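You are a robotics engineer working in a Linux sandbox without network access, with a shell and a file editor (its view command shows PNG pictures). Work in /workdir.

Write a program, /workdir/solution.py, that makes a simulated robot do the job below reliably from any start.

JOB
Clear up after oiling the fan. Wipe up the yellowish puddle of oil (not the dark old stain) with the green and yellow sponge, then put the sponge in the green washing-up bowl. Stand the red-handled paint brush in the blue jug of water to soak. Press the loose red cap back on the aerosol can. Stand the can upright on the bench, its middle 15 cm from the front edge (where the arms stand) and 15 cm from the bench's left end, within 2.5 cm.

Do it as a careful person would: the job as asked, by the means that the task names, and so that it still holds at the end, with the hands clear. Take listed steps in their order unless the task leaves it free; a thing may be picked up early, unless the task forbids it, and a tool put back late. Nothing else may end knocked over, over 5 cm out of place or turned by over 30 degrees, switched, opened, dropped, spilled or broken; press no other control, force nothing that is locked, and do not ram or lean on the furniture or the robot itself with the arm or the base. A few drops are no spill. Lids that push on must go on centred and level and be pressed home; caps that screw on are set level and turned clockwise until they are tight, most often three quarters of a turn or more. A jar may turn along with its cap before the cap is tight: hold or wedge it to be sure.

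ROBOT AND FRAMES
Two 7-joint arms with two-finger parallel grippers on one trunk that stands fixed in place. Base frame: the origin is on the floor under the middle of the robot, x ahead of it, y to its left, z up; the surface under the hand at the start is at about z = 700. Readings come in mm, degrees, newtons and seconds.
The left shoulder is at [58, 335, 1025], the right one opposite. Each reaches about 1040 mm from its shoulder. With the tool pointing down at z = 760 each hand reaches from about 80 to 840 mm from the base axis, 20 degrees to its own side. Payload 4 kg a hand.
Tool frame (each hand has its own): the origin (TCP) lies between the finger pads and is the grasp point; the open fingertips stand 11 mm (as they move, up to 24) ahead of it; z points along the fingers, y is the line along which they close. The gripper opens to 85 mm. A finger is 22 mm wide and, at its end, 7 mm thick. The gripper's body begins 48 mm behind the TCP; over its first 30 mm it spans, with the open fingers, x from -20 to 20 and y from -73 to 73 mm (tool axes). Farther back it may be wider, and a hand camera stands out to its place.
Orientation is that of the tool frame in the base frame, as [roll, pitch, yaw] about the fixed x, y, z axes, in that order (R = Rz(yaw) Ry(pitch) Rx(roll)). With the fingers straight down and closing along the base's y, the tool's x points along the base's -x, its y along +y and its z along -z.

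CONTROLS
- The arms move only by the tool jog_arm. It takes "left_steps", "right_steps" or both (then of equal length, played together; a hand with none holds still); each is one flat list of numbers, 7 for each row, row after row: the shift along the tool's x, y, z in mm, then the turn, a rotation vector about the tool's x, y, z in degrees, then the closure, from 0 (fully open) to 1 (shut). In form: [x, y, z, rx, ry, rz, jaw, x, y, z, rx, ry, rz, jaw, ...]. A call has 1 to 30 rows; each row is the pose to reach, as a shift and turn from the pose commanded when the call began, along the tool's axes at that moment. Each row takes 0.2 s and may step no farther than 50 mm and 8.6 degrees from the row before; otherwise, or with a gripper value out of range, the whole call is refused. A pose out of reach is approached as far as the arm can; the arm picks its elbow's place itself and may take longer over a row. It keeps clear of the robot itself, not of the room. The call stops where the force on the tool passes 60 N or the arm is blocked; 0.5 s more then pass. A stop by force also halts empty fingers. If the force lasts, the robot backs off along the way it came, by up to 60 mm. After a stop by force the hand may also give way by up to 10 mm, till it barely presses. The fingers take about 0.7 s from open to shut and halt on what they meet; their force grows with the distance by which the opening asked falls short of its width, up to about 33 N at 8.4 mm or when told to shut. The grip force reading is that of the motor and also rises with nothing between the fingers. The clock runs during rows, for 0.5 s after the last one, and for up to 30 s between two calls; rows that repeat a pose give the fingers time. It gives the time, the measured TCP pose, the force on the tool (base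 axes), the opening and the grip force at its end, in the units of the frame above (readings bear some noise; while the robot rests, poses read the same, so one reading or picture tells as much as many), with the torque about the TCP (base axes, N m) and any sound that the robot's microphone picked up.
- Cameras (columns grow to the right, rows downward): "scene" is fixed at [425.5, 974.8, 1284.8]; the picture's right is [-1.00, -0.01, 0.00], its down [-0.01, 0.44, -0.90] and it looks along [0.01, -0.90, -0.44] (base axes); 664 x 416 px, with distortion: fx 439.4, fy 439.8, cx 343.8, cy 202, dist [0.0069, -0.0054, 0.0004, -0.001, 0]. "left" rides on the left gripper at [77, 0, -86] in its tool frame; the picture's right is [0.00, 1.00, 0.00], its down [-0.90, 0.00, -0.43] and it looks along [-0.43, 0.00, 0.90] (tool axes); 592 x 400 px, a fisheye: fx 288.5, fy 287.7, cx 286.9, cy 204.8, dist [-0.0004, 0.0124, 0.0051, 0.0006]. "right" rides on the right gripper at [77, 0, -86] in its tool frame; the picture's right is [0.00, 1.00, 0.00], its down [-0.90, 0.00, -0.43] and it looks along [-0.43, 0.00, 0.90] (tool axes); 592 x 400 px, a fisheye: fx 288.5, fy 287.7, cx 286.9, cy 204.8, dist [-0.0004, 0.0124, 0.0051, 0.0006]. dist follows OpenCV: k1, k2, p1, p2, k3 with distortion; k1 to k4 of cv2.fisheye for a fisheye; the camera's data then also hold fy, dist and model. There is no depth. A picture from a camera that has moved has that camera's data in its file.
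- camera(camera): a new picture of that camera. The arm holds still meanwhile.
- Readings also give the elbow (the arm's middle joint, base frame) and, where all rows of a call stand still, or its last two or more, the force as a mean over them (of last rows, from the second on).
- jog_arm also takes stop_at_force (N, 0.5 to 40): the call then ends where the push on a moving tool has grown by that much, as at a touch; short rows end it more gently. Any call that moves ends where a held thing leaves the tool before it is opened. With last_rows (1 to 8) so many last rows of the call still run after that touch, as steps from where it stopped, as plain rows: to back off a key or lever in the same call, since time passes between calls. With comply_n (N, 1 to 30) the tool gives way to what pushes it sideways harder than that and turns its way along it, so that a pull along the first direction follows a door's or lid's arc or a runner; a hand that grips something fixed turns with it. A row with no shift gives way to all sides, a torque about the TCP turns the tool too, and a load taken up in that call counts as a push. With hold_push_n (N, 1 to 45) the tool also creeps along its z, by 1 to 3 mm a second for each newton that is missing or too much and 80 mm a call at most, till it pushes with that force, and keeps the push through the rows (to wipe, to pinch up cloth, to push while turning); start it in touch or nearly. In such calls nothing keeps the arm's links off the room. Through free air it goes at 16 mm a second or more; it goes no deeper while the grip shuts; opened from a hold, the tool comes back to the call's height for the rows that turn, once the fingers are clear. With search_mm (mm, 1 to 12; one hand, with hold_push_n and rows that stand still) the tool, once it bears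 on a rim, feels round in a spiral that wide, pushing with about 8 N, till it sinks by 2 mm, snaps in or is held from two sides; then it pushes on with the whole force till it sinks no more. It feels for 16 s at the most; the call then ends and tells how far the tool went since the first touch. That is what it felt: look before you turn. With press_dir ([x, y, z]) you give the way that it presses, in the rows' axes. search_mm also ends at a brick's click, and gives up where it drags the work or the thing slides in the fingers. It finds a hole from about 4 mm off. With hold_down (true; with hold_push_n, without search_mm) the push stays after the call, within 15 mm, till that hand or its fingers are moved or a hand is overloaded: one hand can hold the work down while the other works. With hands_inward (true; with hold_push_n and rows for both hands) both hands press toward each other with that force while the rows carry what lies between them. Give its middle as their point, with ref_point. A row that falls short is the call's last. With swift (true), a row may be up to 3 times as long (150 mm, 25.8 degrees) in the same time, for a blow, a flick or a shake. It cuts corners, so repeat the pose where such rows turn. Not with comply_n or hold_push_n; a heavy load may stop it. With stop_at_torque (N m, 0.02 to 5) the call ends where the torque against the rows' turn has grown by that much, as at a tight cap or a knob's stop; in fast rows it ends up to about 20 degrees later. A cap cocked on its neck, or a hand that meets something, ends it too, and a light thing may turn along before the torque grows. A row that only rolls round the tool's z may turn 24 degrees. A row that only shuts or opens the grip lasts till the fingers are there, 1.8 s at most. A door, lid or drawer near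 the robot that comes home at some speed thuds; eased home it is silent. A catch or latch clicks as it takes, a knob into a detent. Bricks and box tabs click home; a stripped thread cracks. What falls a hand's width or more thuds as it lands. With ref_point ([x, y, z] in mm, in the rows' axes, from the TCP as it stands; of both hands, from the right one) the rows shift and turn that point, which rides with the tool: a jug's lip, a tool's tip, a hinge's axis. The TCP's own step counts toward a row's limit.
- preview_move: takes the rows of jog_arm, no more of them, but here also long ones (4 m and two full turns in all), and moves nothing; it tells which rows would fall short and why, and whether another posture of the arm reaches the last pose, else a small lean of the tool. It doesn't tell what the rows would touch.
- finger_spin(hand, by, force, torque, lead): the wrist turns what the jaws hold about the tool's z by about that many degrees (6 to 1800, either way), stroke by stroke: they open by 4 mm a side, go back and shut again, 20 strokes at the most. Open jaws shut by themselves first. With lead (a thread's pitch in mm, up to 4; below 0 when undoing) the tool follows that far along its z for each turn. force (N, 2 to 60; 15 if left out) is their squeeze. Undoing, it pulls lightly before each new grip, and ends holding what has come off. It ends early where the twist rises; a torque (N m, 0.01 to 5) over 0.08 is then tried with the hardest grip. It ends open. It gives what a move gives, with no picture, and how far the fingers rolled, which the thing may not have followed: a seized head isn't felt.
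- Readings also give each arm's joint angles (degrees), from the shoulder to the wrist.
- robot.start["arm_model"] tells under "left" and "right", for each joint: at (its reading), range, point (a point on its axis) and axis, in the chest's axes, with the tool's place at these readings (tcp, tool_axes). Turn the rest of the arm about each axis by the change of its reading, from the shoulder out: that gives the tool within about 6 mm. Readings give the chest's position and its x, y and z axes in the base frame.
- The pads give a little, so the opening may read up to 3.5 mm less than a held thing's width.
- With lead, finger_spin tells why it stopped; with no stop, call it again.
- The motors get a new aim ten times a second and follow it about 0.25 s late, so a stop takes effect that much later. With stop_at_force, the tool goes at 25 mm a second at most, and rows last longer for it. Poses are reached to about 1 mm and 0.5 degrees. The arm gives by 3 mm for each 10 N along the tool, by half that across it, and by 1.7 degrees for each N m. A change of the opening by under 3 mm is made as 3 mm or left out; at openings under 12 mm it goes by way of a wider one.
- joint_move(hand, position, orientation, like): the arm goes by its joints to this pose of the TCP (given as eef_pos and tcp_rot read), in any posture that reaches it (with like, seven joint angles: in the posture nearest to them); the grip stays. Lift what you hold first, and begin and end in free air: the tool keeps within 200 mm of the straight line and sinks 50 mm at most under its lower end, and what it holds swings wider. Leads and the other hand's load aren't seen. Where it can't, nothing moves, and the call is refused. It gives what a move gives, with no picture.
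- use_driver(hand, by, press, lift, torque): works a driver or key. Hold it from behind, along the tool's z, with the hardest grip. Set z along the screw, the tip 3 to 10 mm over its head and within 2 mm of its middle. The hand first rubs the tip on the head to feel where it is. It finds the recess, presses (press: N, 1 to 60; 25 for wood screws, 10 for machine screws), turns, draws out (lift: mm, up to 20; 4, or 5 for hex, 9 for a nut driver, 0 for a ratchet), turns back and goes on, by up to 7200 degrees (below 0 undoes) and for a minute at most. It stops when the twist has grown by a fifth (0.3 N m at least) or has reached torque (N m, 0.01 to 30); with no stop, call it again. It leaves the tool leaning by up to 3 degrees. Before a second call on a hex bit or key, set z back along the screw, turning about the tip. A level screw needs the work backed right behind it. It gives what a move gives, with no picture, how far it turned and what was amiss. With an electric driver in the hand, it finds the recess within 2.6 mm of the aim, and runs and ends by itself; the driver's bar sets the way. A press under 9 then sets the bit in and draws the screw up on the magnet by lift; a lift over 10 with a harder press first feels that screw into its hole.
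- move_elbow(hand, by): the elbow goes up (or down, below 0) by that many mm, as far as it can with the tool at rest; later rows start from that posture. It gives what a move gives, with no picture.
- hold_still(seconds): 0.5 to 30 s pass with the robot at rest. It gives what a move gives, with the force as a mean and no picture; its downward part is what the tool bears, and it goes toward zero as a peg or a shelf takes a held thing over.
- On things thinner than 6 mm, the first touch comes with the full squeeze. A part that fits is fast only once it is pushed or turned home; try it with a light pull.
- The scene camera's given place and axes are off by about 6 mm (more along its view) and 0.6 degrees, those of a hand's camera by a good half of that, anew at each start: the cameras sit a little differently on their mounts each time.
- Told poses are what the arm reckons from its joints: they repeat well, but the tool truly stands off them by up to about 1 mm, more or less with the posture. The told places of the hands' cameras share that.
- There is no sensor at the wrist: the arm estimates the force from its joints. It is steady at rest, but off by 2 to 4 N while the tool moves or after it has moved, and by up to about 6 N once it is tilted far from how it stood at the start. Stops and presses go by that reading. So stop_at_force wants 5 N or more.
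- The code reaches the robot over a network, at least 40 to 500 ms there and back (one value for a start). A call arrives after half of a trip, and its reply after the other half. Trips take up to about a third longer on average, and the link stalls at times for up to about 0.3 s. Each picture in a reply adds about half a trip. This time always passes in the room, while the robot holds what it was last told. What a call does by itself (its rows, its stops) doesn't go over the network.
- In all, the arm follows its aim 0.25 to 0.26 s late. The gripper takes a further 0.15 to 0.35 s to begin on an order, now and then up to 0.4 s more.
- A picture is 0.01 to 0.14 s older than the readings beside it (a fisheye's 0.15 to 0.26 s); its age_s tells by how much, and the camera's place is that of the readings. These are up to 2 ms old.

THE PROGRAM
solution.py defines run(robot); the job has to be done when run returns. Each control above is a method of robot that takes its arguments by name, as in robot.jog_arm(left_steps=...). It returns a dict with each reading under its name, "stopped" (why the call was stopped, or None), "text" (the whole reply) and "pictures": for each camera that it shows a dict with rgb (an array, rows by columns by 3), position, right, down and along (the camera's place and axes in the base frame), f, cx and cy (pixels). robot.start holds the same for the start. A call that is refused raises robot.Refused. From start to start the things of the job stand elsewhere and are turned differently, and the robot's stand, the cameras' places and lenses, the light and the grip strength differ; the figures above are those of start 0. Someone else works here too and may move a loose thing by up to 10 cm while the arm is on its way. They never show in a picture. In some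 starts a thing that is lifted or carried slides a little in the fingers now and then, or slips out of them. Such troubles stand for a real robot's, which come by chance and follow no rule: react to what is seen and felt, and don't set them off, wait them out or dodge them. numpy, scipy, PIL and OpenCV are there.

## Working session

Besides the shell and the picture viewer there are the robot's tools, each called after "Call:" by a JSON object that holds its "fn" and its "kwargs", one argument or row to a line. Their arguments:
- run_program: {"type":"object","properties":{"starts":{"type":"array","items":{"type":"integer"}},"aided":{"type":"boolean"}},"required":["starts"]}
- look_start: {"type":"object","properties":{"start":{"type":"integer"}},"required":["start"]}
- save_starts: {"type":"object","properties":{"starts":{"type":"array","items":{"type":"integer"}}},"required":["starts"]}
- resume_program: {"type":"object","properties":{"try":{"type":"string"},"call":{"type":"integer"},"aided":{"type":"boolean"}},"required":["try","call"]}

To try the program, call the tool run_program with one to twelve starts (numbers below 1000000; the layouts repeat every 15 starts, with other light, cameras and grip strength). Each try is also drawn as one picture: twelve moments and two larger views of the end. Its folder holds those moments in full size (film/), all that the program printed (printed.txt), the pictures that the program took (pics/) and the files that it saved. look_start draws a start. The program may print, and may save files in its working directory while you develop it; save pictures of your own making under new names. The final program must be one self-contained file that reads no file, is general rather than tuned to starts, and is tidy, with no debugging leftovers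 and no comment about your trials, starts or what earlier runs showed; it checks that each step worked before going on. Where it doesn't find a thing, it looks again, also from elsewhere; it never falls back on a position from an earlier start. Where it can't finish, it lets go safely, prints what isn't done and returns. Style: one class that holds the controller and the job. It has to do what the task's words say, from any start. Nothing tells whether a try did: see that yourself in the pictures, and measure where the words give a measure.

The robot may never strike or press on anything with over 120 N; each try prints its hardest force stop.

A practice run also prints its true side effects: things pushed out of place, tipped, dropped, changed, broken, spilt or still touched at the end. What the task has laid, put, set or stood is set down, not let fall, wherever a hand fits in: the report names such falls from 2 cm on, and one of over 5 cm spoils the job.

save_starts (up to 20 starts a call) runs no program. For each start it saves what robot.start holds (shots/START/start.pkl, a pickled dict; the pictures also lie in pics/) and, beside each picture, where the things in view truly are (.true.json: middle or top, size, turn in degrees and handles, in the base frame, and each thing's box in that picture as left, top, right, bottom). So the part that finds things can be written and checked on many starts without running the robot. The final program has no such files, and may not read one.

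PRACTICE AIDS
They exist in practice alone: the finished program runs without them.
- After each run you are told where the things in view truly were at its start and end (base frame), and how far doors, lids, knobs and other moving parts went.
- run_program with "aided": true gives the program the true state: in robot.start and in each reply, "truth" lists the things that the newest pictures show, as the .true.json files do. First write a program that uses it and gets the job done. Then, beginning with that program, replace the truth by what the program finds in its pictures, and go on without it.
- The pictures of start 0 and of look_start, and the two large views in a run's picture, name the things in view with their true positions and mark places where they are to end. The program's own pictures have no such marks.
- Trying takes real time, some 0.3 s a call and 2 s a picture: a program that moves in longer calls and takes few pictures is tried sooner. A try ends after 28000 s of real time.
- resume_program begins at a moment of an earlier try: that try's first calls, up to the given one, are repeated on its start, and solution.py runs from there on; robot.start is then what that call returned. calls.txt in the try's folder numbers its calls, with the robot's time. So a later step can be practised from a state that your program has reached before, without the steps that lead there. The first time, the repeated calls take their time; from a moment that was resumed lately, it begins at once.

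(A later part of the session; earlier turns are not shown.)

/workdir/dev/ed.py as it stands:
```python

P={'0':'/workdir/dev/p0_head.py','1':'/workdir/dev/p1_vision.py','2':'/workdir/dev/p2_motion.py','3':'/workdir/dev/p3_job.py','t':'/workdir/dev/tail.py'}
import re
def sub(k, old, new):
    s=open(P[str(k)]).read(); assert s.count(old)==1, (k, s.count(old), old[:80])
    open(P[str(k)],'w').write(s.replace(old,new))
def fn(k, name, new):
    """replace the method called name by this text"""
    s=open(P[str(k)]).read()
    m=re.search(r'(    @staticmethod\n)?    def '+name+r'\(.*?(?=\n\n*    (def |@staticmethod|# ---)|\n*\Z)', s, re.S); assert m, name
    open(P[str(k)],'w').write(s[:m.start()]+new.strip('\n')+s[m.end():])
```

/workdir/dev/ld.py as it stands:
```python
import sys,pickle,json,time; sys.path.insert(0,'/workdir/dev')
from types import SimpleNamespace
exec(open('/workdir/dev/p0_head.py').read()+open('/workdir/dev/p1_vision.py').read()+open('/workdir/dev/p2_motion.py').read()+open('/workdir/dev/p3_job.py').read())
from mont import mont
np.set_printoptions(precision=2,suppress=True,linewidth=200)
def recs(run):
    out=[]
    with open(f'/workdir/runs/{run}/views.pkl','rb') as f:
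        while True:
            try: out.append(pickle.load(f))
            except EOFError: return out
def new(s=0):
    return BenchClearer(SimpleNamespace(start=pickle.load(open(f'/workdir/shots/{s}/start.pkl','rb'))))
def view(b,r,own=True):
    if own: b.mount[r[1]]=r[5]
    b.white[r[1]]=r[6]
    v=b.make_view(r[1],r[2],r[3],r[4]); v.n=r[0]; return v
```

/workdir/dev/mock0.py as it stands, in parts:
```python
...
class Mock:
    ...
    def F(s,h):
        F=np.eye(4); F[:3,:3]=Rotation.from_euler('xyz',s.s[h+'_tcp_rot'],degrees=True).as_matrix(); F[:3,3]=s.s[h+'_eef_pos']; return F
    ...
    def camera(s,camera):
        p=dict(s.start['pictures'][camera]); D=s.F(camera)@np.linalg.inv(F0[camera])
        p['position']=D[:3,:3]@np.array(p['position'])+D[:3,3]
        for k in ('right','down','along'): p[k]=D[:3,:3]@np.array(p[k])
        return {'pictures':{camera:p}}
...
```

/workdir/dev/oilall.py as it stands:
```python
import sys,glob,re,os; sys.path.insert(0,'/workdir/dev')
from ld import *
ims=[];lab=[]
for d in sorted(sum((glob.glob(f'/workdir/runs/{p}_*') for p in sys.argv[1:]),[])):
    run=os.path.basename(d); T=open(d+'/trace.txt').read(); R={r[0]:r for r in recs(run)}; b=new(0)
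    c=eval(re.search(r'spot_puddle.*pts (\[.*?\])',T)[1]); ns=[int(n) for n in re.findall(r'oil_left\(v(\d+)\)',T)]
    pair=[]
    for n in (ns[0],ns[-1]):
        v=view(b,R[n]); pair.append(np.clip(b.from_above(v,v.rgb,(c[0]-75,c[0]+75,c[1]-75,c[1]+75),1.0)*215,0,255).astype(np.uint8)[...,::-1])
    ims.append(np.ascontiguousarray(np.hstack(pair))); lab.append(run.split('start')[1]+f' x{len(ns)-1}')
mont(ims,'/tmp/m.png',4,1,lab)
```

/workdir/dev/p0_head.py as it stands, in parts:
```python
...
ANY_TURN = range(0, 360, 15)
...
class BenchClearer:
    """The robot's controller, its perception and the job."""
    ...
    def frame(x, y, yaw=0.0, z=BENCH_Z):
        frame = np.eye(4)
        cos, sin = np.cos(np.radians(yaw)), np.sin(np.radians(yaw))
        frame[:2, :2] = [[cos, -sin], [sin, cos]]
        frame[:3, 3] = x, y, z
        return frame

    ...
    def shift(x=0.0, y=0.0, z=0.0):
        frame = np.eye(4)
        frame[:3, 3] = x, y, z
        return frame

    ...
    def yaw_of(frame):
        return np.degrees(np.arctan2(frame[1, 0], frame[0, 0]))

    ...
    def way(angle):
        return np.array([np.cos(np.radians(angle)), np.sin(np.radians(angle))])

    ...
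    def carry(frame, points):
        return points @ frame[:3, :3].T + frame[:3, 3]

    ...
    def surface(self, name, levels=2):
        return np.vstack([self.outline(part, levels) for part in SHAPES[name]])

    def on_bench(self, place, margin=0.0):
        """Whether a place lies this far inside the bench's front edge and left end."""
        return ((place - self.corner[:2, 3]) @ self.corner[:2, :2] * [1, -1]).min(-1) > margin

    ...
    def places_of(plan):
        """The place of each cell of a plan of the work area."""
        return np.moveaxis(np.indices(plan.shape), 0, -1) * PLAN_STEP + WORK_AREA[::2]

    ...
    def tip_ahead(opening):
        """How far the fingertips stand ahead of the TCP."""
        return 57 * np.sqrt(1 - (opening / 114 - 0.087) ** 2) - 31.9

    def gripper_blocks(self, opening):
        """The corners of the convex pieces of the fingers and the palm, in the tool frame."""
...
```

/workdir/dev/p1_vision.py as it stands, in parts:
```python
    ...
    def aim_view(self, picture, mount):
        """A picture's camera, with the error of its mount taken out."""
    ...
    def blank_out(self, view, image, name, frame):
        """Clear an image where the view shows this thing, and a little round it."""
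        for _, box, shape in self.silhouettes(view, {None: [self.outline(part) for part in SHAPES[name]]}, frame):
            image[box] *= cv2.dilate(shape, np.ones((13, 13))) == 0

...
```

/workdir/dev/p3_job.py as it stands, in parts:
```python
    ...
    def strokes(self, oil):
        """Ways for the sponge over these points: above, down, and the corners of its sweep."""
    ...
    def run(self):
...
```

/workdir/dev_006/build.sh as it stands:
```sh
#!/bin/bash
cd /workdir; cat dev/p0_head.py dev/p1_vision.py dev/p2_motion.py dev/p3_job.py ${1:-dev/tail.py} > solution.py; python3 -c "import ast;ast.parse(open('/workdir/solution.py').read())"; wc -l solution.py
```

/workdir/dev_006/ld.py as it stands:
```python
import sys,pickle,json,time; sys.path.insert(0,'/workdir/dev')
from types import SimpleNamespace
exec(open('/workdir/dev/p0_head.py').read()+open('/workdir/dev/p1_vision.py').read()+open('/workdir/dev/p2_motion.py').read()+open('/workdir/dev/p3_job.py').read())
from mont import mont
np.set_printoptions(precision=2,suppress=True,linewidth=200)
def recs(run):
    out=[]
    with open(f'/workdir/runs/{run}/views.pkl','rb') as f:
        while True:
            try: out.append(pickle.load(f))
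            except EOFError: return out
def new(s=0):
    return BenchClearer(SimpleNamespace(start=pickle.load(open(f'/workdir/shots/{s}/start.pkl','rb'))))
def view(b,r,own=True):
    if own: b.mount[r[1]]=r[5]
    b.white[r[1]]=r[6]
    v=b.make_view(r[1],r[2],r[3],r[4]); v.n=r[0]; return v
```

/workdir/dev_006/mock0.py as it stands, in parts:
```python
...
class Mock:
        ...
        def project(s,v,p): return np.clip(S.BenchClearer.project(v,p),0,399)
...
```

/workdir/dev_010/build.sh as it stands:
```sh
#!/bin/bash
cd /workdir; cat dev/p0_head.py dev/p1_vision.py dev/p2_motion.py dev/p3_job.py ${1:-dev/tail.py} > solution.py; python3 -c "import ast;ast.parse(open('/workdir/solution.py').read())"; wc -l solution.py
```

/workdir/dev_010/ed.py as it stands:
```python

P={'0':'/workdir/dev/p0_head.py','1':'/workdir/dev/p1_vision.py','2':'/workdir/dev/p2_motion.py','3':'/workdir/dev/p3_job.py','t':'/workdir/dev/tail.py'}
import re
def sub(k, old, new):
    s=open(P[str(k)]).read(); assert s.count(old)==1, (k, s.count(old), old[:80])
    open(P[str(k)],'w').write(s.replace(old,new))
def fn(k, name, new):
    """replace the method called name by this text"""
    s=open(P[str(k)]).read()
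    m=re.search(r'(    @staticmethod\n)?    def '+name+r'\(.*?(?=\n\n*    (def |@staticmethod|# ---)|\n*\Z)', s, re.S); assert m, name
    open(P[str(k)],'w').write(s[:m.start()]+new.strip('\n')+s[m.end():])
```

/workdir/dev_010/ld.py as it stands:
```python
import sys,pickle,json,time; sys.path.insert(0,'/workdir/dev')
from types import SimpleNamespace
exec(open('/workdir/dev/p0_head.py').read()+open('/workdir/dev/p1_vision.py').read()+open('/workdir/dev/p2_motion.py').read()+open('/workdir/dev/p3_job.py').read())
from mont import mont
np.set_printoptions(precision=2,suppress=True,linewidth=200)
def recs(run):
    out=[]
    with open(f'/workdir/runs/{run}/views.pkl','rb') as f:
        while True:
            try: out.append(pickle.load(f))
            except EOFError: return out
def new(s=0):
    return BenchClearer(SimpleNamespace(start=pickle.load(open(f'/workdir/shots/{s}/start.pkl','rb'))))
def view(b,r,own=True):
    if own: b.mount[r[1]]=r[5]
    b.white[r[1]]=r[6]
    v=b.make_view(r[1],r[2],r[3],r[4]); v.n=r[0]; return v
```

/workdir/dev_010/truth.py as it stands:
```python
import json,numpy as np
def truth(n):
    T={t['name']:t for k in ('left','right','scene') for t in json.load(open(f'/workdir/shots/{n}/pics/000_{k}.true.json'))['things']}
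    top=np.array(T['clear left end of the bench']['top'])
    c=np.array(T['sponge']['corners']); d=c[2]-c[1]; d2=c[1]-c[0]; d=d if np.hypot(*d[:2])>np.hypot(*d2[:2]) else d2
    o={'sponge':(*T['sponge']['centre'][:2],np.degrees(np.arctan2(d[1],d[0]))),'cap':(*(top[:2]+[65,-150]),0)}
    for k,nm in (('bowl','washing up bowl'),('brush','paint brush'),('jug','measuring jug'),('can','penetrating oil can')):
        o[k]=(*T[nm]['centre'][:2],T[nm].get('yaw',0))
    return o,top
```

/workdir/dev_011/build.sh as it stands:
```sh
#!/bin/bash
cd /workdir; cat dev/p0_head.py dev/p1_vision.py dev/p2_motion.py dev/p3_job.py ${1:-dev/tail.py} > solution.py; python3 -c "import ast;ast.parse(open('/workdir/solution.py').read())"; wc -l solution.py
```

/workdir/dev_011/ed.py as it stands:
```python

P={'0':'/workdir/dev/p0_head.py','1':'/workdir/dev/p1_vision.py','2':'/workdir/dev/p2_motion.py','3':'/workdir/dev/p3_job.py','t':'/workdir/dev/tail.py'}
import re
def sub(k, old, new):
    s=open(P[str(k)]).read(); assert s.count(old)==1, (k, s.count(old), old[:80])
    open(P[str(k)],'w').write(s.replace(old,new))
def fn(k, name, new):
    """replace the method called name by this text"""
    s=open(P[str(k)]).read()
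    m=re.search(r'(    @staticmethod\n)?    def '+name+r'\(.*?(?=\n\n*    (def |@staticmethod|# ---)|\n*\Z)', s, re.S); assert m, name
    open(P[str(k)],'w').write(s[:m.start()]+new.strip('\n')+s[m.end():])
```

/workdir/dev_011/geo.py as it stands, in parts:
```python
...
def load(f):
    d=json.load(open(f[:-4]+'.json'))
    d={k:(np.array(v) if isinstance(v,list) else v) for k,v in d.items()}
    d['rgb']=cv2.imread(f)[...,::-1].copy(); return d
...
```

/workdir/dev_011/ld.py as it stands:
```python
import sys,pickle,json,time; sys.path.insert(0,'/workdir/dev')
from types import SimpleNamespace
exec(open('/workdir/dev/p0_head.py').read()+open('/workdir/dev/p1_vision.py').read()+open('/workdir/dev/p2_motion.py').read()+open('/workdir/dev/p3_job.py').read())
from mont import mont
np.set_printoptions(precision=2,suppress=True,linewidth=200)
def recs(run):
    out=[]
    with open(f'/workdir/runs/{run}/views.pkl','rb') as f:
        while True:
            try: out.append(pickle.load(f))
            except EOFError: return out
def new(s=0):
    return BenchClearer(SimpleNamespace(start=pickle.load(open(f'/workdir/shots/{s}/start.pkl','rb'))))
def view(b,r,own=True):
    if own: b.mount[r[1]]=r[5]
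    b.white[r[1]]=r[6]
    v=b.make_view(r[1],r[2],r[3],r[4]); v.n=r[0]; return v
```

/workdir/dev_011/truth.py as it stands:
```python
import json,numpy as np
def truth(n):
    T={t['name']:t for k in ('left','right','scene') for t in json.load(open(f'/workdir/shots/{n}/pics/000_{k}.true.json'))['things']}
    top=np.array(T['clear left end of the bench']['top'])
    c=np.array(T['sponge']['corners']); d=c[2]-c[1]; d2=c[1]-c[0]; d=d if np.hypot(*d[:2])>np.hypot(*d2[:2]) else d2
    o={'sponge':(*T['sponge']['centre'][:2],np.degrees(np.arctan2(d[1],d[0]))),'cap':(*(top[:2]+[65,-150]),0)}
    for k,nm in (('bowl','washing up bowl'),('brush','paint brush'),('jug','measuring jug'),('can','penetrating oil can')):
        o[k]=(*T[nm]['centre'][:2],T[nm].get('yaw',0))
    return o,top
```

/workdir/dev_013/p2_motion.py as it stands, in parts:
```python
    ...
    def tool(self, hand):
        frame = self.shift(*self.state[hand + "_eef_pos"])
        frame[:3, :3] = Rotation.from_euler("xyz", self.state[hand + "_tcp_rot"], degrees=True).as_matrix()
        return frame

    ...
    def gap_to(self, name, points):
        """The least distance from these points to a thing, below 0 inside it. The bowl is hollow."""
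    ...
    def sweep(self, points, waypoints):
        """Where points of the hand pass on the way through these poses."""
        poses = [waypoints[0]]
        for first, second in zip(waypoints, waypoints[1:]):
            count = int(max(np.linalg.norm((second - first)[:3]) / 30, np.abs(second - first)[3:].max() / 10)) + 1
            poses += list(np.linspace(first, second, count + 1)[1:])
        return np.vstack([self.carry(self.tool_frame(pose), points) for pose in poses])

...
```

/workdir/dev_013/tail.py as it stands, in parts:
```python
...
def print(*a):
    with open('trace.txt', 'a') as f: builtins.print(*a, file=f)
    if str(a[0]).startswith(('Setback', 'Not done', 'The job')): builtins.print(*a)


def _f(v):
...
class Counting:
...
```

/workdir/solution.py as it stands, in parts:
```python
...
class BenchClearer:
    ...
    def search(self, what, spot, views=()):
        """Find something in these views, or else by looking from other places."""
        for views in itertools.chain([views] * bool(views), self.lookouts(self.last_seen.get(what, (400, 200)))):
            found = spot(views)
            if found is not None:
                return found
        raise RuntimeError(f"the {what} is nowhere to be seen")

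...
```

```bash
cd /workdir; cat > dev/mock1.py <<'E'
"""mock1.py FROM TO : planner on shuffled layouts"""
import sys,os,time,io,contextlib,tempfile; sys.path.insert(0,'/workdir/dev')
import mock0
from mock0 import Mock,S,np
from truth import truth
L=[truth(n) for n in range(15)]
def layout(seed,b):
    g=np.random.default_rng(seed); n=int(g.integers(15)); top=L[n][1]
    while True:
        o={'cap':b.frame(*(top[:2]+[65,-150]))}
        for k in ('bowl','jug','can','brush','sponge'):
            for _ in range(50):
                oo,t=L[g.integers(15)]; p=np.array(oo[k][:2])-t[:2]+top[:2]+g.uniform(-45,45,2)
                f=b.frame(*p,oo[k][2]+g.uniform(-10,10) if k=='bowl' else oo[k][2]+g.uniform(-25,25)+180*g.integers(2) if k=='brush' else g.uniform(-180,180))
                P=b.carry(f,b.surface(k,3)); b.things=o; ok=P[:,0].min()>top[0]-255+5 and P[:,1].max()<top[1]+275
                for z in (705,720,845):
                    P[:,2]=z; ok=ok and all(b.gap_to(j,P)>15 and not (j=='bowl' and (np.abs((np.linalg.inv(o[j])@f)[:2,3])<[180,160]).all()) for j in o)
                ok=ok and np.linalg.norm(P[:,:2]-top[:2]-[-127,-111],axis=1).min()>55 and np.linalg.norm(P[:,:2]-top[:2]-[-105,120],axis=1).min()>70
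                ok=ok and not(k=='bowl' and (np.abs((np.linalg.inv(f)@o['cap'])[:2,3])<[230,210]).all())
                if ok: o[k]=f; break
            else: break
        else: b.things={}; return n,o
os.chdir(tempfile.mkdtemp())
for seed in (range(int(sys.argv[1]),int(sys.argv[2])) if len(sys.argv)>2 else [int(sys.argv[1])]):
    m=Mock(0); n,O=layout(seed,S.BenchClearer(m)); m=Mock(n); O0=dict(O)
    class T(S.Traced):
        def calibrate(s,h,v): return v
        def look(s,h):
            if not hasattr(s,'V'): s.V=S.BenchClearer.look(s,h)
            p=m.camera(h)['pictures'][h]; v=s.aim_view(p,np.zeros(6)); v.tool=s.tool(h); v.hand=h
            v.free=np.hypot(*(np.indices((400,592))-np.array([205,287])[:,None,None]))<310; v.free=v.free.astype(np.uint8)
            for block in s.gripper_blocks(s.opening[h]): S.cv2.fillConvexPoly(v.free,S.cv2.convexHull(s.project(v,s.carry(v.tool,block)).astype(np.int32)),0)
            v.free=S.cv2.erode(v.free,np.ones((9,9),np.uint8)).astype(np.float32); v.grey=v.free
            if s.load[h]: s.blank_out(v,v.free,s.load[h][0],v.tool@s.load[h][1])
            return v
        def spot(s,k,v): return s.things.get(k,O.get(k))
        def spot_cap(s,v): return 'cap',s.spot('cap',v)
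        def forget(s,k): O[k]=s.things[k]; super().forget(k)
        def drag_nearer(s,h,k):
            r=super().drag_nearer(h,k)
            if r:
                tip=s.tool(h)@s.shift(z=s.tip_ahead(0)); O[k]=s.frame(*tip[:2,3],s.yaw_of(O[k]))
            return r
        def spot_puddle(s,v): return m.top[:2]+[-127,-111]+np.array([31*s.way(a) for a in range(0,360,10)])
        def spot_corner(s,v): return s.frame(*(m.top[:2]+[-255,270]))
        def bare_top(s,v):
            P=s.places_of(np.zeros((455,630))); bare=s.on_bench(P,10)&(P[...,0]<m.top[0]-25)&(np.linalg.norm(P-s.oil.mean(0),axis=2)>33)
            return 2*S.cv2.distanceTransform(bare.astype(np.uint8),S.cv2.DIST_L2,3)
        def refresh(s,v): return False
        def relocate(s,k,v): return s.things[k]
        def brush_in_jug(s,h): return True
        def clutter(s,v): return None
        def oil_left(s,v): return np.zeros((0,2))
        def nozzle_from_above(s,v,f): return f
    B=mock0.B=T(S.Counting(m)); mock0.F0={h:m.F(h) for h in S.HANDS}; t=time.time(); out=io.StringIO()
    with contextlib.redirect_stdout(out): B.run()
    out=out.getvalue().strip().split('\n'); tr=open('trace.txt').read(); os.rename('trace.txt',f'/tmp/mt{seed}.txt')
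    ok=out==['The job is done.']
    print(seed,'ok' if ok else dict.fromkeys(out).keys(),round(m.s['clock']),round(time.time()-t),'drag'*('drag_nearer' in tr),'' if ok else ' '.join(f'{k}{S._f(f)}' for k,f in O0.items()),flush=True)
E
(OMP_NUM_THREADS=1 timeout 560 python3 dev/mock1.py 0 45 > /tmp/ma.txt 2>&1 & OMP_NUM_THREADS=1 timeout 560 python3 dev/mock1.py 45 90 > /tmp/mb.txt 2>&1; wait); cat /tmp/ma.txt /tmp/mb.txt | grep " ok " | tr '\n' ';'; echo; cat /tmp/ma.txt /tmp/mb.txt | grep -v " ok " | cut -c1-420
```

```text
0 ok 281 19  ;1 ok 258 8  ;2 ok 267 9  ;3 ok 266 12  ;4 ok 279 7  ;5 ok 234 3  ;6 ok 235 4  ;7 ok 262 8  ;8 ok 263 10  ;9 ok 272 10  ;10 ok 311 14 drag ;11 ok 266 10  ;12 ok 269 8  ;13 ok 252 11  ;14 ok 266 9  ;15 ok 264 9  ;16 ok 256 7  ;17 ok 256 9  ;18 ok 273 10  ;19 ok 264 7  ;20 ok 275 7  ;21 ok 222 3  ;22 ok 311 13  ;23 ok 260 10  ;24 ok 225 3  ;25 ok 296 13  ;26 ok 269 8  ;27 ok 237 5  ;28 ok 259 8  ;29 ok 223 5  ;30 ok 263 7  ;31 ok 268 10  ;32 ok 262 10  ;33 ok 323 13  ;34 ok 242 10  ;35 ok 261 6  ;36 ok 263 9  ;37 ok 266 10  ;38 ok 258 10  ;39 ok 214 4  ;40 ok 264 8  ;41 ok 220 4  ;42 ok 252 9  ;43 ok 286 19  ;44 ok 292 10 drag ;45 ok 264 9  ;46 ok 213 7  ;47 ok 257 9  ;48 ok 231 3  ;49 ok 265 9  ;50 ok 217 4  ;51 ok 264 7  ;52 ok 247 9  ;53 ok 213 6  ;54 ok 257 10  ;55 ok 256 8  ;56 ok 254 8  ;57 ok 247 25  ;58 ok 303 13  ;59 ok 307 9 drag ;60 ok 259 12  ;61 ok 271 10  ;62 ok 265 8  ;63 ok 218 3  ;64 ok 260 9  ;65 ok 220 6  ;66 ok 207 4  ;67 ok 260 11  ;68 ok 274 9  ;69 ok 272 8  ;70 ok 263 8  ;71 ok 256 9  ;72 ok 221 4  ;73 ok 258 10  ;74 ok 216 4  ;75 ok 273 8  ;76 ok 216 3  ;77 ok 265 10  ;78 ok 257 9  ;80 ok 280 7  ;81 ok 224 5  ;82 ok 222 4  ;83 ok 286 11  ;84 ok 254 14  ;85 ok 264 10  ;86 ok 227 4  ;87 ok 261 9  ;88 ok 269 10  ;89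 ok 267 9  ;
79 dict_keys(['Setback: the left hand finds no way to set the sponge there', 'Not done: wiping up the oil']) 435 33  cap(590,-70,700 0d) bowl(801,30,700 -87d) jug(426,-333,700 -164d) can(419,-117,700 -159d) brush(687,-192,700 -38d) sponge(681,-347,700 113d)
```

```bash
cd /workdir/dev; python3 - <<'E'
from ed import *
fn(3,'strokes','''    def strokes(self, oil):
        """Ways for the sponge over these points: above, down, and the corners of its sweep.

        Where room is short, the sweep is smaller or only the sponge's end goes over them.
        """
        for yaw, share, offset in itertools.product(ANY_TURN, (1.0, 0.6, 0.2), (0, -20, 20, -40, 40)):
            frame = self.frame(*oil.mean(0), yaw)
            local = (oil - frame[:2, 3]) @ frame[:2, :2]
            frame = frame @ self.shift(*(local.min(0) + local.max(0)) / 2) @ self.shift(offset)
            along, across = share * np.clip(np.ptp(local, axis=0) / 2 - [20, 0], [8, 18], 60)
            yield 25 * (1 - share) + abs(offset), [frame @ self.shift(*corner) for corner in (
                (0, 0, 150), (0, 0, 0), (along, across, 0), (along, -across, 0),
                (-along, -across, 0), (-along, across, 0))]
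''')
E
cd ..; dev/build.sh; python3 dev/mock1.py 79;  python3 dev/mock1.py 5; (OMP_NUM_THREADS=1 timeout 500 python3 dev/mock1.py 100 140 > /tmp/ma.txt 2>&1 & OMP_NUM_THREADS=1 timeout 500 python3 dev/mock1.py 140 180 > /tmp/mb.txt 2>&1; wait); cat /tmp/ma.txt /tmp/mb.txt | grep -c " ok "; cat /tmp/ma.txt /tmp/mb.txt | grep -v " ok " | cut -c1-420
```

```text
1543 solution.py
79 ok 319 20  
5 ok 234 5  
80
```

```bash
cd /workdir; for f in runs/009_*/trace.txt runs/01[0134]_*/trace.txt; do grep -m1 "snap" $f | sed -E 's/.* o([0-9]+)\.[0-9] .*\] (\[[0-9]+\])? *\{.*/o\1 \2/' | sed -E 's/o6[0-9]/held/; s/o[0-9] /tip /'; done | sort | uniq -c; grep -h "heard" runs/009_*/trace.txt runs/01[0134]_*/trace.txt | grep -o "'heard': '[^']*'" | sort | uniq -c
```

```text
     25 held 
     32 tip 
     57 'heard': 'snap'
```

Call:
{"fn": "run_program", "kwargs": {
  "starts": [112,113,114,115,116,117,118,119,120,121,122,123]
}}

```text
start 112: the program ran to its end; ended at 358 s after 191 calls; force stops 0; side effects: none; picture: runs/015_start112/film.png
truly, at the start (base frame, mm): sponge middle [771.0, 49.0, 716.0]; washing up bowl middle [840.0, 309.0, 775.0], turned 94.0 degrees; paint brush middle [652.0, -80.0, 708.0], turned 170.0 degrees; measuring jug middle [432.0, -217.0, 772.0], turned 106.0 degrees; penetrating oil can middle [433.0, 162.0, 781.0], turned -172.0 degrees; clear left end of the bench top [475.0, 180.0, 700.0], turned -90.0 degrees; lid middle [540.0, 30.0, 723.0], turned -90.0 degrees
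truly, at the end (base frame, mm): washing up bowl middle [840.0, 309.0, 775.0], turned 94.0 degrees; paint brush middle [444.0, -213.0, 800.0], turned -112.0 degrees; measuring jug middle [432.0, -217.0, 772.0], turned 106.0 degrees; penetrating oil can middle [372.0, 303.0, 781.0], turned -172.0 degrees; clear left end of the bench top [475.0, 180.0, 700.0], turned -90.0 degrees; lid middle [372.0, 303.0, 853.0], turned -39.0 degrees; fifth rim clip of the small front guard middle [705.0, -604.0, 779.0], turned to 70.0 degrees (shut 0.0, open 70.0); black sling bag middle [581.0, -646.0, 722.0]; fourth rim clip of the small front guard middle [697.0, -373.0, 779.0], turned to 70.0 degrees (shut 0.0, open 70.0)
truly, parts that move: fifth rim clip of the small front guard turns from 0 (shut) to 70 (open) degrees: 70 at the start, 70 to 70 on the way, 70 at the end; fourth rim clip of the small front guard turns from 0 (shut) to 70 (open) degrees: 70 at the start, 70 to 70 on the way, 70 at the end; third rim clip of the small front guard turns from 0 (shut) to 70 (open) degrees: 70 at the start, 70 to 70 on the way, 70 at the end
The job is done.

start 113: the program ran to its end; ended at 327 s after 185 calls; force stops 0; side effects: none; picture: runs/015_start113/film.png
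truly, at the start (base frame, mm): sponge middle [899.0, 47.0, 716.0]; washing up bowl middle [859.0, 274.0, 775.0], turned 86.0 degrees; paint brush middle [574.0, -136.0, 708.0], turned 88.0 degrees; measuring jug middle [343.0, -323.0, 772.0], turned -110.0 degrees; penetrating oil can middle [353.0, -46.0, 781.0], turned 26.0 degrees; clear left end of the bench top [525.0, 180.0, 700.0], turned -90.0 degrees; lid middle [590.0, 30.0, 723.0], turned -90.0 degrees
truly, at the end (base frame, mm): washing up bowl middle [859.0, 274.0, 775.0], turned 86.0 degrees; paint brush middle [350.0, -329.0, 801.0], turned 99.0 degrees; measuring jug middle [343.0, -323.0, 772.0], turned -110.0 degrees; penetrating oil can middle [418.0, 303.0, 781.0], turned 25.0 degrees; clear left end of the bench top [525.0, 180.0, 700.0], turned -90.0 degrees; lid middle [418.0, 303.0, 853.0], turned -9.0 degrees; black sling bag middle [631.0, -646.0, 722.0]; fifth rim clip of the small front guard middle [755.0, -604.0, 779.0], turned to 70.0 degrees (shut 0.0, open 70.0); fourth rim clip of the small front guard middle [747.0, -373.0, 779.0], turned to 70.0 degrees (shut 0.0, open 70.0)
truly, parts that move: fifth rim clip of the small front guard turns from 0 (shut) to 70 (open) degrees: 70 at the start, 70 to 70 on the way, 70 at the end; fourth rim clip of the small front guard turns from 0 (shut) to 70 (open) degrees: 70 at the start, 70 to 70 on the way, 70 at the end; third rim clip of the small front guard turns from 0 (shut) to 70 (open) degrees: 70 at the start, 70 to 70 on the way, 70 at the end; spray bottle trigger turns from 0 (shut) to 20 (open) degrees: -0 at the start, -0 to -0 on the way, -0 at the end
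The job is done.

start 114: the program ran to its end; ended at 343 s after 189 calls; force stops 0; side effects: none; picture: runs/015_start114/film.png
truly, at the start (base frame, mm): sponge middle [922.0, -172.0, 716.0]; washing up bowl middle [785.0, 82.0, 775.0], turned -84.0 degrees; paint brush middle [501.0, -186.0, 708.0], turned 81.0 degrees; measuring jug middle [288.0, -357.0, 772.0], turned -88.0 degrees; penetrating oil can middle [287.0, -99.0, 781.0], turned 137.0 degrees; clear left end of the bench top [475.0, 130.0, 700.0], turned -90.0 degrees
truly, at the end (base frame, mm): sponge middle [781.0, 84.0, 720.0]; washing up bowl middle [785.0, 82.0, 775.0], turned -84.0 degrees; paint brush middle [287.0, -362.0, 801.0], turned 84.0 degrees; measuring jug middle [288.0, -357.0, 772.0], turned -88.0 degrees; penetrating oil can middle [373.0, 250.0, 781.0], turned 138.0 degrees; clear left end of the bench top [475.0, 130.0, 700.0], turned -90.0 degrees; lid middle [373.0, 250.0, 853.0], turned -60.0 degrees; fourth rim clip of the small front guard middle [697.0, -423.0, 779.0], turned to 70.0 degrees (shut 0.0, open 70.0); fifth rim clip of the small front guard middle [705.0, -654.0, 779.0], turned to 70.0 degrees (shut 0.0, open 70.0); black sling bag middle [581.0, -696.0, 722.0]
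truly, parts that move: fourth rim clip of the small front guard turns from 0 (shut) to 70 (open) degrees: 70 at the start, 70 to 70 on the way, 70 at the end; fifth rim clip of the small front guard turns from 0 (shut) to 70 (open) degrees: 70 at the start, 70 to 70 on the way, 70 at the end; third rim clip of the small front guard turns from 0 (shut) to 70 (open) degrees: 70 at the start, 70 to 70 on the way, 70 at the end; spray bottle trigger turns from 0 (shut) to 20 (open) degrees: -0 at the start, -0 to -0 on the way, -0 at the end
The job is done.

start 115: the program ran to its end; ended at 334 s after 189 calls; force stops 0; side effects: none; picture: runs/015_start115/film.png
truly, at the start (base frame, mm): sponge middle [784.0, -280.0, 716.0]; washing up bowl middle [747.0, 237.0, 775.0], turned 2.0 degrees; paint brush middle [600.0, -178.0, 708.0], turned 122.0 degrees; measuring jug middle [356.0, -484.0, 772.0], turned 30.0 degrees; penetrating oil can middle [435.0, -107.0, 781.0], turned -51.0 degrees; clear left end of the bench top [475.0, 130.0, 700.0], turned -90.0 degrees; lid middle [540.0, -20.0, 723.0], turned -90.0 degrees; fourth rim clip of the small front guard middle [697.0, -423.0, 779.0], turned to 70.0 degrees (shut 0.0, open 70.0)
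truly, at the end (base frame, mm): sponge middle [748.0, 234.0, 720.0]; washing up bowl middle [747.0, 237.0, 775.0], turned 2.0 degrees; paint brush middle [336.0, -510.0, 800.0], turned 69.0 degrees; measuring jug middle [356.0, -484.0, 772.0], turned 30.0 degrees; penetrating oil can middle [374.0, 245.0, 781.0], turned -55.0 degrees; clear left end of the bench top [475.0, 130.0, 700.0], turned -90.0 degrees; lid middle [374.0, 245.0, 853.0], turned -97.0 degrees; fourth rim clip of the small front guard middle [697.0, -423.0, 779.0], turned to 70.0 degrees (shut 0.0, open 70.0); fifth rim clip of the small front guard middle [705.0, -654.0, 779.0], turned to 70.0 degrees (shut 0.0, open 70.0); black sling bag middle [581.0, -696.0, 722.0]
truly, parts that move: fourth rim clip of the small front guard turns from 0 (shut) to 70 (open) degrees: 70 at the start, 70 to 70 on the way, 70 at the end; fifth rim clip of the small front guard turns from 0 (shut) to 70 (open) degrees: 70 at the start, 70 to 70 on the way, 70 at the end; third rim clip of the small front guard turns from 0 (shut) to 70 (open) degrees: 70 at the start, 70 to 70 on the way, 70 at the end; second rim clip of the small front guard turns from 0 (shut) to 70 (open) degrees: 70 at the start, 70 to 70 on the way, 70 at the end
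The job is done.

start 116: the program ran to its end; ended at 323 s after 178 calls; force stops 0; side effects: none; picture: runs/015_start116/film.png
truly, at the start (base frame, mm): sponge middle [554.0, 110.0, 716.0]; washing up bowl middle [740.0, 223.0, 775.0], turned -2.0 degrees; paint brush middle [682.0, -174.0, 708.0], turned -2.0 degrees; measuring jug middle [336.0, -301.0, 772.0], turned -94.0 degrees; penetrating oil can middle [283.0, -116.0, 781.0], turned -159.0 degrees; clear left end of the bench top [475.0, 130.0, 700.0], turned -90.0 degrees; fourth rim clip of the small front guard middle [697.0, -423.0, 779.0], turned to 70.0 degrees (shut 0.0, open 70.0); lid middle [540.0, -20.0, 723.0], turned -90.0 degrees
truly, at the end (base frame, mm): sponge middle [712.0, 224.0, 720.0]; washing up bowl middle [740.0, 223.0, 775.0], turned -2.0 degrees; paint brush middle [345.0, -305.0, 801.0], turned 113.0 degrees; measuring jug middle [336.0, -301.0, 772.0], turned -94.0 degrees; penetrating oil can middle [372.0, 251.0, 781.0], turned -159.0 degrees; clear left end of the bench top [475.0, 130.0, 700.0], turned -90.0 degrees; lid middle [372.0, 251.0, 853.0], turned -114.0 degrees; fourth rim clip of the small front guard middle [697.0, -423.0, 779.0], turned to 70.0 degrees (shut 0.0, open 70.0); fifth rim clip of the small front guard middle [705.0, -654.0, 779.0], turned to 70.0 degrees (shut 0.0, open 70.0); black sling bag middle [581.0, -696.0, 722.0]
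truly, parts that move: fourth rim clip of the small front guard turns from 0 (shut) to 70 (open) degrees: 70 at the start, 70 to 70 on the way, 70 at the end; fifth rim clip of the small front guard turns from 0 (shut) to 70 (open) degrees: 70 at the start, 70 to 70 on the way, 70 at the end; third rim clip of the small front guard turns from 0 (shut) to 70 (open) degrees: 70 at the start, 70 to 70 on the way, 70 at the end
The job is done.

start 117: the program ran to its end; ended at 414 s after 189 calls; force stops 0; side effects: none; picture: runs/015_start117/film.png
truly, at the start (base frame, mm): sponge middle [671.0, -285.0, 716.0]; washing up bowl middle [821.0, 126.0, 775.0], turned -180.0 degrees; paint brush middle [679.0, -172.0, 708.0], turned 0.0 degrees; measuring jug middle [507.0, -355.0, 772.0], turned 21.0 degrees; penetrating oil can middle [349.0, -111.0, 781.0], turned 46.0 degrees; clear left end of the bench top [475.0, 130.0, 700.0], turned -90.0 degrees; lid middle [540.0, -20.0, 723.0], turned -90.0 degrees
truly, at the end (base frame, mm): sponge middle [796.0, 127.0, 720.0]; washing up bowl middle [821.0, 126.0, 775.0], turned -180.0 degrees; paint brush middle [501.0, -341.0, 802.0], turned -112.0 degrees; measuring jug middle [507.0, -355.0, 772.0], turned 21.0 degrees; penetrating oil can middle [370.0, 249.0, 781.0], turned 46.0 degrees; clear left end of the bench top [475.0, 130.0, 700.0], turned -90.0 degrees; lid middle [370.0, 249.0, 853.0], turned -124.0 degrees; fourth rim clip of the small front guard middle [697.0, -423.0, 779.0], turned to 70.0 degrees (shut 0.0, open 70.0); fifth rim clip of the small front guard middle [705.0, -654.0, 779.0], turned to 70.0 degrees (shut 0.0, open 70.0); black sling bag middle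 [581.0, -696.0, 722.0]
truly, parts that move: fourth rim clip of the small front guard turns from 0 (shut) to 70 (open) degrees: 70 at the start, 70 to 70 on the way, 70 at the end; fifth rim clip of the small front guard turns from 0 (shut) to 70 (open) degrees: 70 at the start, 70 to 70 on the way, 70 at the end; third rim clip of the small front guard turns from 0 (shut) to 70 (open) degrees: 70 at the start, 70 to 70 on the way, 70 at the end; first rim clip of the small front guard turns from 0 (shut) to 70 (open) degrees: 70 at the start, 70 to 70 on the way, 70 at the end; left leg of the lap table turns from 0 (shut) to 97 (open) degrees: -0 at the start, -0 to -0 on the way, -0 at the end
The job is done.

start 118: the program ran to its end; ended at 325 s after 170 calls; force stops 0; side effects: none; picture: runs/015_start118/film.png
truly, at the start (base frame, mm): sponge middle [757.0, -160.0, 716.0]; washing up bowl middle [684.0, 212.0, 775.0], turned -174.0 degrees; paint brush middle [598.0, -241.0, 708.0], turned 88.0 degrees; measuring jug middle [285.0, -474.0, 772.0], turned 79.0 degrees; penetrating oil can middle [351.0, -169.0, 781.0], turned -171.0 degrees; clear left end of the bench top [475.0, 80.0, 700.0], turned -90.0 degrees; fourth rim clip of the small front guard middle [697.0, -473.0, 779.0], turned to 70.0 degrees (shut 0.0, open 70.0); lid middle [540.0, -70.0, 723.0], turned -90.0 degrees
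truly, at the end (base frame, mm): sponge middle [685.0, 182.0, 720.0]; washing up bowl middle [684.0, 212.0, 775.0], turned -174.0 degrees; paint brush middle [296.0, -474.0, 802.0], turned -138.0 degrees; measuring jug middle [285.0, -474.0, 772.0], turned 79.0 degrees; penetrating oil can middle [372.0, 200.0, 781.0], turned -172.0 degrees; clear left end of the bench top [475.0, 80.0, 700.0], turned -90.0 degrees; fourth rim clip of the small front guard middle [697.0, -473.0, 779.0], turned to 70.0 degrees (shut 0.0, open 70.0); lid middle [372.0, 200.0, 853.0], turned -79.0 degrees; fifth rim clip of the small front guard middle [705.0, -704.0, 779.0], turned to 70.0 degrees (shut 0.0, open 70.0); black sling bag middle [581.0, -746.0, 722.0]
truly, parts that move: fourth rim clip of the small front guard turns from 0 (shut) to 70 (open) degrees: 70 at the start, 70 to 70 on the way, 70 at the end; fifth rim clip of the small front guard turns from 0 (shut) to 70 (open) degrees: 70 at the start, 70 to 70 on the way, 70 at the end; third rim clip of the small front guard turns from 0 (shut) to 70 (open) degrees: 70 at the start, 70 to 70 on the way, 70 at the end
The job is done.

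start 119: the program ran to its end; ended at 342 s after 193 calls; force stops 0; side effects: none; picture: runs/015_start119/film.png
truly, at the start (base frame, mm): sponge middle [819.0, -134.0, 716.0]; washing up bowl middle [856.0, 208.0, 775.0], turned 171.0 degrees; paint brush middle [728.0, -228.0, 708.0], turned -13.0 degrees; measuring jug middle [426.0, -542.0, 772.0], turned -56.0 degrees; penetrating oil can middle [458.0, -91.0, 781.0], turned 49.0 degrees; clear left end of the bench top [525.0, 130.0, 700.0], turned -90.0 degrees
truly, at the end (base frame, mm): sponge middle [832.0, 211.0, 720.0]; washing up bowl middle [856.0, 208.0, 775.0], turned 171.0 degrees; paint brush middle [414.0, -550.0, 801.0], turned 78.0 degrees; measuring jug middle [426.0, -542.0, 772.0], turned -56.0 degrees; penetrating oil can middle [421.0, 251.0, 781.0], turned 49.0 degrees; clear left end of the bench top [525.0, 130.0, 700.0], turned -90.0 degrees; lid middle [421.0, 251.0, 853.0], turned -101.0 degrees; fourth rim clip of the small front guard middle [747.0, -423.0, 779.0], turned to 70.0 degrees (shut 0.0, open 70.0); black sling bag middle [631.0, -696.0, 722.0]; fifth rim clip of the small front guard middle [755.0, -654.0, 779.0], turned to 70.0 degrees (shut 0.0, open 70.0)
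truly, parts that move: fourth rim clip of the small front guard turns from 0 (shut) to 70 (open) degrees: 70 at the start, 70 to 70 on the way, 70 at the end; fifth rim clip of the small front guard turns from 0 (shut) to 70 (open) degrees: 70 at the start, 70 to 70 on the way, 70 at the end; third rim clip of the small front guard turns from 0 (shut) to 70 (open) degrees: 70 at the start, 70 to 70 on the way, 70 at the end
The job is done.

start 120: the program ran to its end; ended at 383 s after 190 calls; force stops 0; side effects: none; picture: runs/015_start120/film.png
truly, at the start (base frame, mm): sponge middle [726.0, -188.0, 716.0]; washing up bowl middle [666.0, 276.0, 775.0], turned -5.0 degrees; paint brush middle [561.0, -172.0, 708.0], turned 76.0 degrees; measuring jug middle [313.0, -190.0, 772.0], turned 163.0 degrees; penetrating oil can middle [441.0, -35.0, 781.0], turned -79.0 degrees; clear left end of the bench top [475.0, 180.0, 700.0], turned -90.0 degrees; lid middle [540.0, 30.0, 723.0], turned -90.0 degrees
truly, at the end (base frame, mm): sponge middle [668.0, 280.0, 720.0]; washing up bowl middle [666.0, 276.0, 775.0], turned -5.0 degrees; paint brush middle [341.0, -209.0, 800.0], turned 128.0 degrees; measuring jug middle [313.0, -190.0, 772.0], turned 163.0 degrees; penetrating oil can middle [372.0, 300.0, 781.0], turned -79.0 degrees; clear left end of the bench top [475.0, 180.0, 700.0], turned -90.0 degrees; lid middle [372.0, 300.0, 853.0], turned -79.0 degrees; fifth rim clip of the small front guard middle [705.0, -604.0, 779.0], turned to 70.0 degrees (shut 0.0, open 70.0); black sling bag middle [581.0, -646.0, 722.0]; fourth rim clip of the small front guard middle [697.0, -373.0, 779.0], turned to 70.0 degrees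 (shut 0.0, open 70.0)
truly, parts that move: fifth rim clip of the small front guard turns from 0 (shut) to 70 (open) degrees: 70 at the start, 70 to 70 on the way, 70 at the end; fourth rim clip of the small front guard turns from 0 (shut) to 70 (open) degrees: 70 at the start, 70 to 70 on the way, 70 at the end; third rim clip of the small front guard turns from 0 (shut) to 70 (open) degrees: 70 at the start, 70 to 70 on the way, 70 at the end
The job is done.

start 121: the program ran to its end; ended at 358 s after 192 calls; force stops 0; side effects: none; picture: runs/015_start121/film.png
truly, at the start (base frame, mm): sponge middle [747.0, -282.0, 716.0]; washing up bowl middle [871.0, 189.0, 775.0], turned 102.0 degrees; paint brush middle [648.0, -246.0, 708.0], turned -140.0 degrees; measuring jug middle [386.0, -356.0, 772.0], turned 25.0 degrees; penetrating oil can middle [489.0, -152.0, 781.0], turned 167.0 degrees; clear left end of the bench top [525.0, 80.0, 700.0], turned -90.0 degrees; lid middle [590.0, -70.0, 723.0], turned -90.0 degrees
truly, at the end (base frame, mm): washing up bowl middle [871.0, 189.0, 775.0], turned 102.0 degrees; paint brush middle [380.0, -381.0, 800.0], turned 111.0 degrees; measuring jug middle [386.0, -356.0, 772.0], turned 25.0 degrees; penetrating oil can middle [417.0, 201.0, 781.0], turned 167.0 degrees; clear left end of the bench top [525.0, 80.0, 700.0], turned -90.0 degrees; lid middle [417.0, 201.0, 853.0], turned -97.0 degrees; fourth rim clip of the small front guard middle [747.0, -473.0, 779.0], turned to 70.0 degrees (shut 0.0, open 70.0); black sling bag middle [631.0, -746.0, 722.0]; fifth rim clip of the small front guard middle [755.0, -704.0, 779.0], turned to 70.0 degrees (shut 0.0,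 open 70.0)
truly, parts that move: fourth rim clip of the small front guard turns from 0 (shut) to 70 (open) degrees: 70 at the start, 70 to 70 on the way, 70 at the end; fifth rim clip of the small front guard turns from 0 (shut) to 70 (open) degrees: 70 at the start, 70 to 70 on the way, 70 at the end; third rim clip of the small front guard turns from 0 (shut) to 70 (open) degrees: 70 at the start, 70 to 70 on the way, 70 at the end
The job is done.

start 122: the program ran to its end; ended at 299 s after 165 calls; force stops 0; side effects: none; picture: runs/015_start122/film.png
truly, at the start (base frame, mm): sponge middle [574.0, -256.0, 716.0]; washing up bowl middle [753.0, 234.0, 775.0], turned -167.0 degrees; paint brush middle [679.0, -153.0, 708.0], turned 173.0 degrees; measuring jug middle [381.0, -378.0, 772.0], turned 161.0 degrees; penetrating oil can middle [410.0, -80.0, 781.0], turned -19.0 degrees; clear left end of the bench top [475.0, 130.0, 700.0], turned -90.0 degrees; lid middle [540.0, -20.0, 723.0], turned -90.0 degrees
truly, at the end (base frame, mm): sponge middle [727.0, 225.0, 720.0]; washing up bowl middle [753.0, 234.0, 775.0], turned -167.0 degrees; paint brush middle [402.0, -402.0, 801.0], turned 108.0 degrees; measuring jug middle [381.0, -378.0, 772.0], turned 161.0 degrees; penetrating oil can middle [373.0, 249.0, 781.0], turned -19.0 degrees; clear left end of the bench top [475.0, 130.0, 700.0], turned -90.0 degrees; lid middle [373.0, 249.0, 853.0], turned -90.0 degrees; fourth rim clip of the small front guard middle [697.0, -423.0, 779.0], turned to 70.0 degrees (shut 0.0, open 70.0); fifth rim clip of the small front guard middle [705.0, -654.0, 779.0], turned to 70.0 degrees (shut 0.0, open 70.0); black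 sling bag middle [581.0, -696.0, 722.0]
truly, parts that move: fourth rim clip of the small front guard turns from 0 (shut) to 70 (open) degrees: 70 at the start, 70 to 70 on the way, 70 at the end; fifth rim clip of the small front guard turns from 0 (shut) to 70 (open) degrees: 70 at the start, 70 to 70 on the way, 70 at the end; third rim clip of the small front guard turns from 0 (shut) to 70 (open) degrees: 70 at the start, 70 to 70 on the way, 70 at the end
The job is done.

start 123: the program ran to its end; ended at 428 s after 194 calls; force stops 0; side effects: none; picture: runs/015_start123/film.png
truly, at the start (base frame, mm): sponge middle [859.0, -4.0, 716.0]; washing up bowl middle [778.0, 207.0, 775.0], turned 1.0 degrees; paint brush middle [691.0, -125.0, 708.0], turned 157.0 degrees; measuring jug middle [360.0, -498.0, 772.0], turned 77.0 degrees; penetrating oil can middle [430.0, -38.0, 781.0], turned -165.0 degrees; clear left end of the bench top [475.0, 180.0, 700.0], turned -90.0 degrees; fourth rim clip of the small front guard middle [697.0, -373.0, 779.0], turned to 70.0 degrees (shut 0.0, open 70.0); lid middle [540.0, 30.0, 723.0], turned -90.0 degrees
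truly, at the end (base frame, mm): sponge middle [774.0, 211.0, 720.0]; washing up bowl middle [778.0, 207.0, 775.0], turned 1.0 degrees; paint brush middle [352.0, -535.0, 799.0], turned 75.0 degrees; measuring jug middle [360.0, -498.0, 772.0], turned 77.0 degrees; penetrating oil can middle [372.0, 301.0, 781.0], turned -165.0 degrees; clear left end of the bench top [475.0, 180.0, 700.0], turned -90.0 degrees; lid middle [372.0, 301.0, 853.0], turned -101.0 degrees; fifth rim clip of the small front guard middle [705.0, -604.0, 779.0], turned to 70.0 degrees (shut 0.0, open 70.0); black sling bag middle [581.0, -646.0, 722.0]; fourth rim clip of the small front guard middle [697.0, -373.0, 779.0], turned to 70.0 degrees (shut 0.0, open 70.0)
truly, parts that move: fourth rim clip of the small front guard turns from 0 (shut) to 70 (open) degrees: 70 at the start, 70 to 70 on the way, 70 at the end; fifth rim clip of the small front guard turns from 0 (shut) to 70 (open) degrees: 70 at the start, 70 to 70 on the way, 70 at the end; third rim clip of the small front guard turns from 0 (shut) to 70 (open) degrees: 70 at the start, 70 to 70 on the way, 70 at the end; spray bottle trigger turns from 0 (shut) to 20 (open) degrees: -0 at the start, -0 to -0 on the way, -0 at the end
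The job is done.
```

```bash
cd /workdir; ls runs | tail -3; wc -l solution.py; cat > dev/margins.py <<'E'
import glob,re,collections,numpy as np,os
lv=collections.Counter(); Q=collections.defaultdict(list)
for d in sorted(glob.glob('/workdir/runs/01[1-9]_*')+glob.glob('/workdir/runs/02*_*')):
    if not os.path.exists(d+'/trace.txt'): continue
    n=d.split('start')[1]; T=open(d+'/trace.txt').read()
    m=re.search(r' o([\d.]+) g[\d.]+ q\[[^\]]*\] (\[\d+\])? *\{[^\n]*snap',T)
    if m: lv['held' if float(m[1])>30 else 'tip',m[2]]+=1
    for k,q in re.findall(r'= (spot_corner|nozzle_from_above|spot\([\w ]+|relocate\([\w ]+)[^\n]*\) \([^\n]* q([\d.]+)\n',T): Q[k].append((float(q),n))
    for a,b in re.findall(r'brush_in_jug\(\w+\) True q\[\[([\d.-]+),([\d.-]+)',T): Q['injug sum'].append((round(float(a)+float(b),2),n)); Q['injug min'].append((min(float(a),float(b)),n))
    for k in re.findall(r'= (\w+\([\w ]*)[^\n]*\) (?:None|False) q',T):
        if k.startswith(('spot','reloc','nozz','brush')): Q['none '+k].append((0,n))
print(lv)
for k,v in sorted(Q.items()): print(k,len(v),sorted(v)[:4],np.median([a for a,_ in v]))
E
python3 dev/margins.py; python3 dev/oilall.py 015
```

```text
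015_start121
015_start122
015_start123
1543 solution.py
Counter({('tip', '[20]'): 28, ('held', '[20]'): 19, ('tip', '[32]'): 1})
injug min 48 [(0.26, '120'), (0.27, '80'), (0.27, '97'), (0.29, '95')] 0.45
injug sum 48 [(0.73, '97'), (0.81, '77'), (0.84, '118'), (0.84, '80')] 1.02
none relocate(bowl 3 [(0, '104'), (0, '119'), (0, '89')] 0.0
none relocate(brush 7 [(0, '102'), (0, '114'), (0, '80'), (0, '80')] 0.0
none relocate(cap 9 [(0, '101'), (0, '105'), (0, '108'), (0, '116')] 0.0
none spot(bowl 4 [(0, '104'), (0, '119'), (0, '83'), (0, '89')] 0.0
none spot(brush 7 [(0, '102'), (0, '114'), (0, '80'), (0, '80')] 0.0
none spot(cap 9 [(0, '101'), (0, '105'), (0, '108'), (0, '116')] 0.0
nozzle_from_above 50 [(0.43, '110'), (0.44, '105'), (0.44, '78'), (0.44, '89')] 0.51
relocate(bowl 98 [(0.82, '103'), (0.82, '99'), (0.83, '123'), (0.84, '102')] 0.89
relocate(brush 60 [(0.52, '110'), (0.57, '122'), (0.58, '81'), (0.62, '81')] 0.73
relocate(can 229 [(0.33, '107'), (0.39, '105'), (0.39, '78'), (0.4, '120')] 0.55
relocate(cap 88 [(0.69, '84'), (0.77, '83'), (0.8, '91'), (0.81, '105')] 0.88
relocate(capped can 125 [(0.77, '119'), (0.77, '91'), (0.79, '89'), (0.79, '90')] 0.92
relocate(jug 50 [(0.65, '91'), (0.66, '100'), (0.67, '115'), (0.67, '119')] 0.72
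relocate(lying cap 1 [(0.9, '83')] 0.9
relocate(sponge 132 [(0.58, '105'), (0.6, '115'), (0.6, '85'), (0.61, '103')] 0.8
relocate(upturned cap 1 [(0.88, '83')] 0.88
spot(bowl 49 [(0.88, '89'), (0.89, '89'), (0.9, '119'), (0.92, '102')] 0.96
spot(brush 58 [(0.52, '110'), (0.57, '122'), (0.58, '81'), (0.68, '110')] 0.89
spot(can 49 [(0.59, '116'), (0.6, '83'), (0.64, '101'), (0.72, '105')] 0.83
spot(cap 54 [(0.69, '84'), (0.89, '83'), (0.9, '83'), (0.91, '100')] 0.93
spot(jug 48 [(0.68, '115'), (0.69, '100'), (0.73, '80'), (0.76, '91')] 0.81
spot(lying cap 39 [(0.79, '110'), (0.8, '106'), (0.81, '118'), (0.81, '121')] 0.84
spot(sponge 51 [(0.58, '105'), (0.6, '115'), (0.6, '85'), (0.82, '78')] 0.96
spot_corner 48 [(0.17, '105'), (0.17, '108'), (0.17, '115'), (0.17, '75')] 0.18
```

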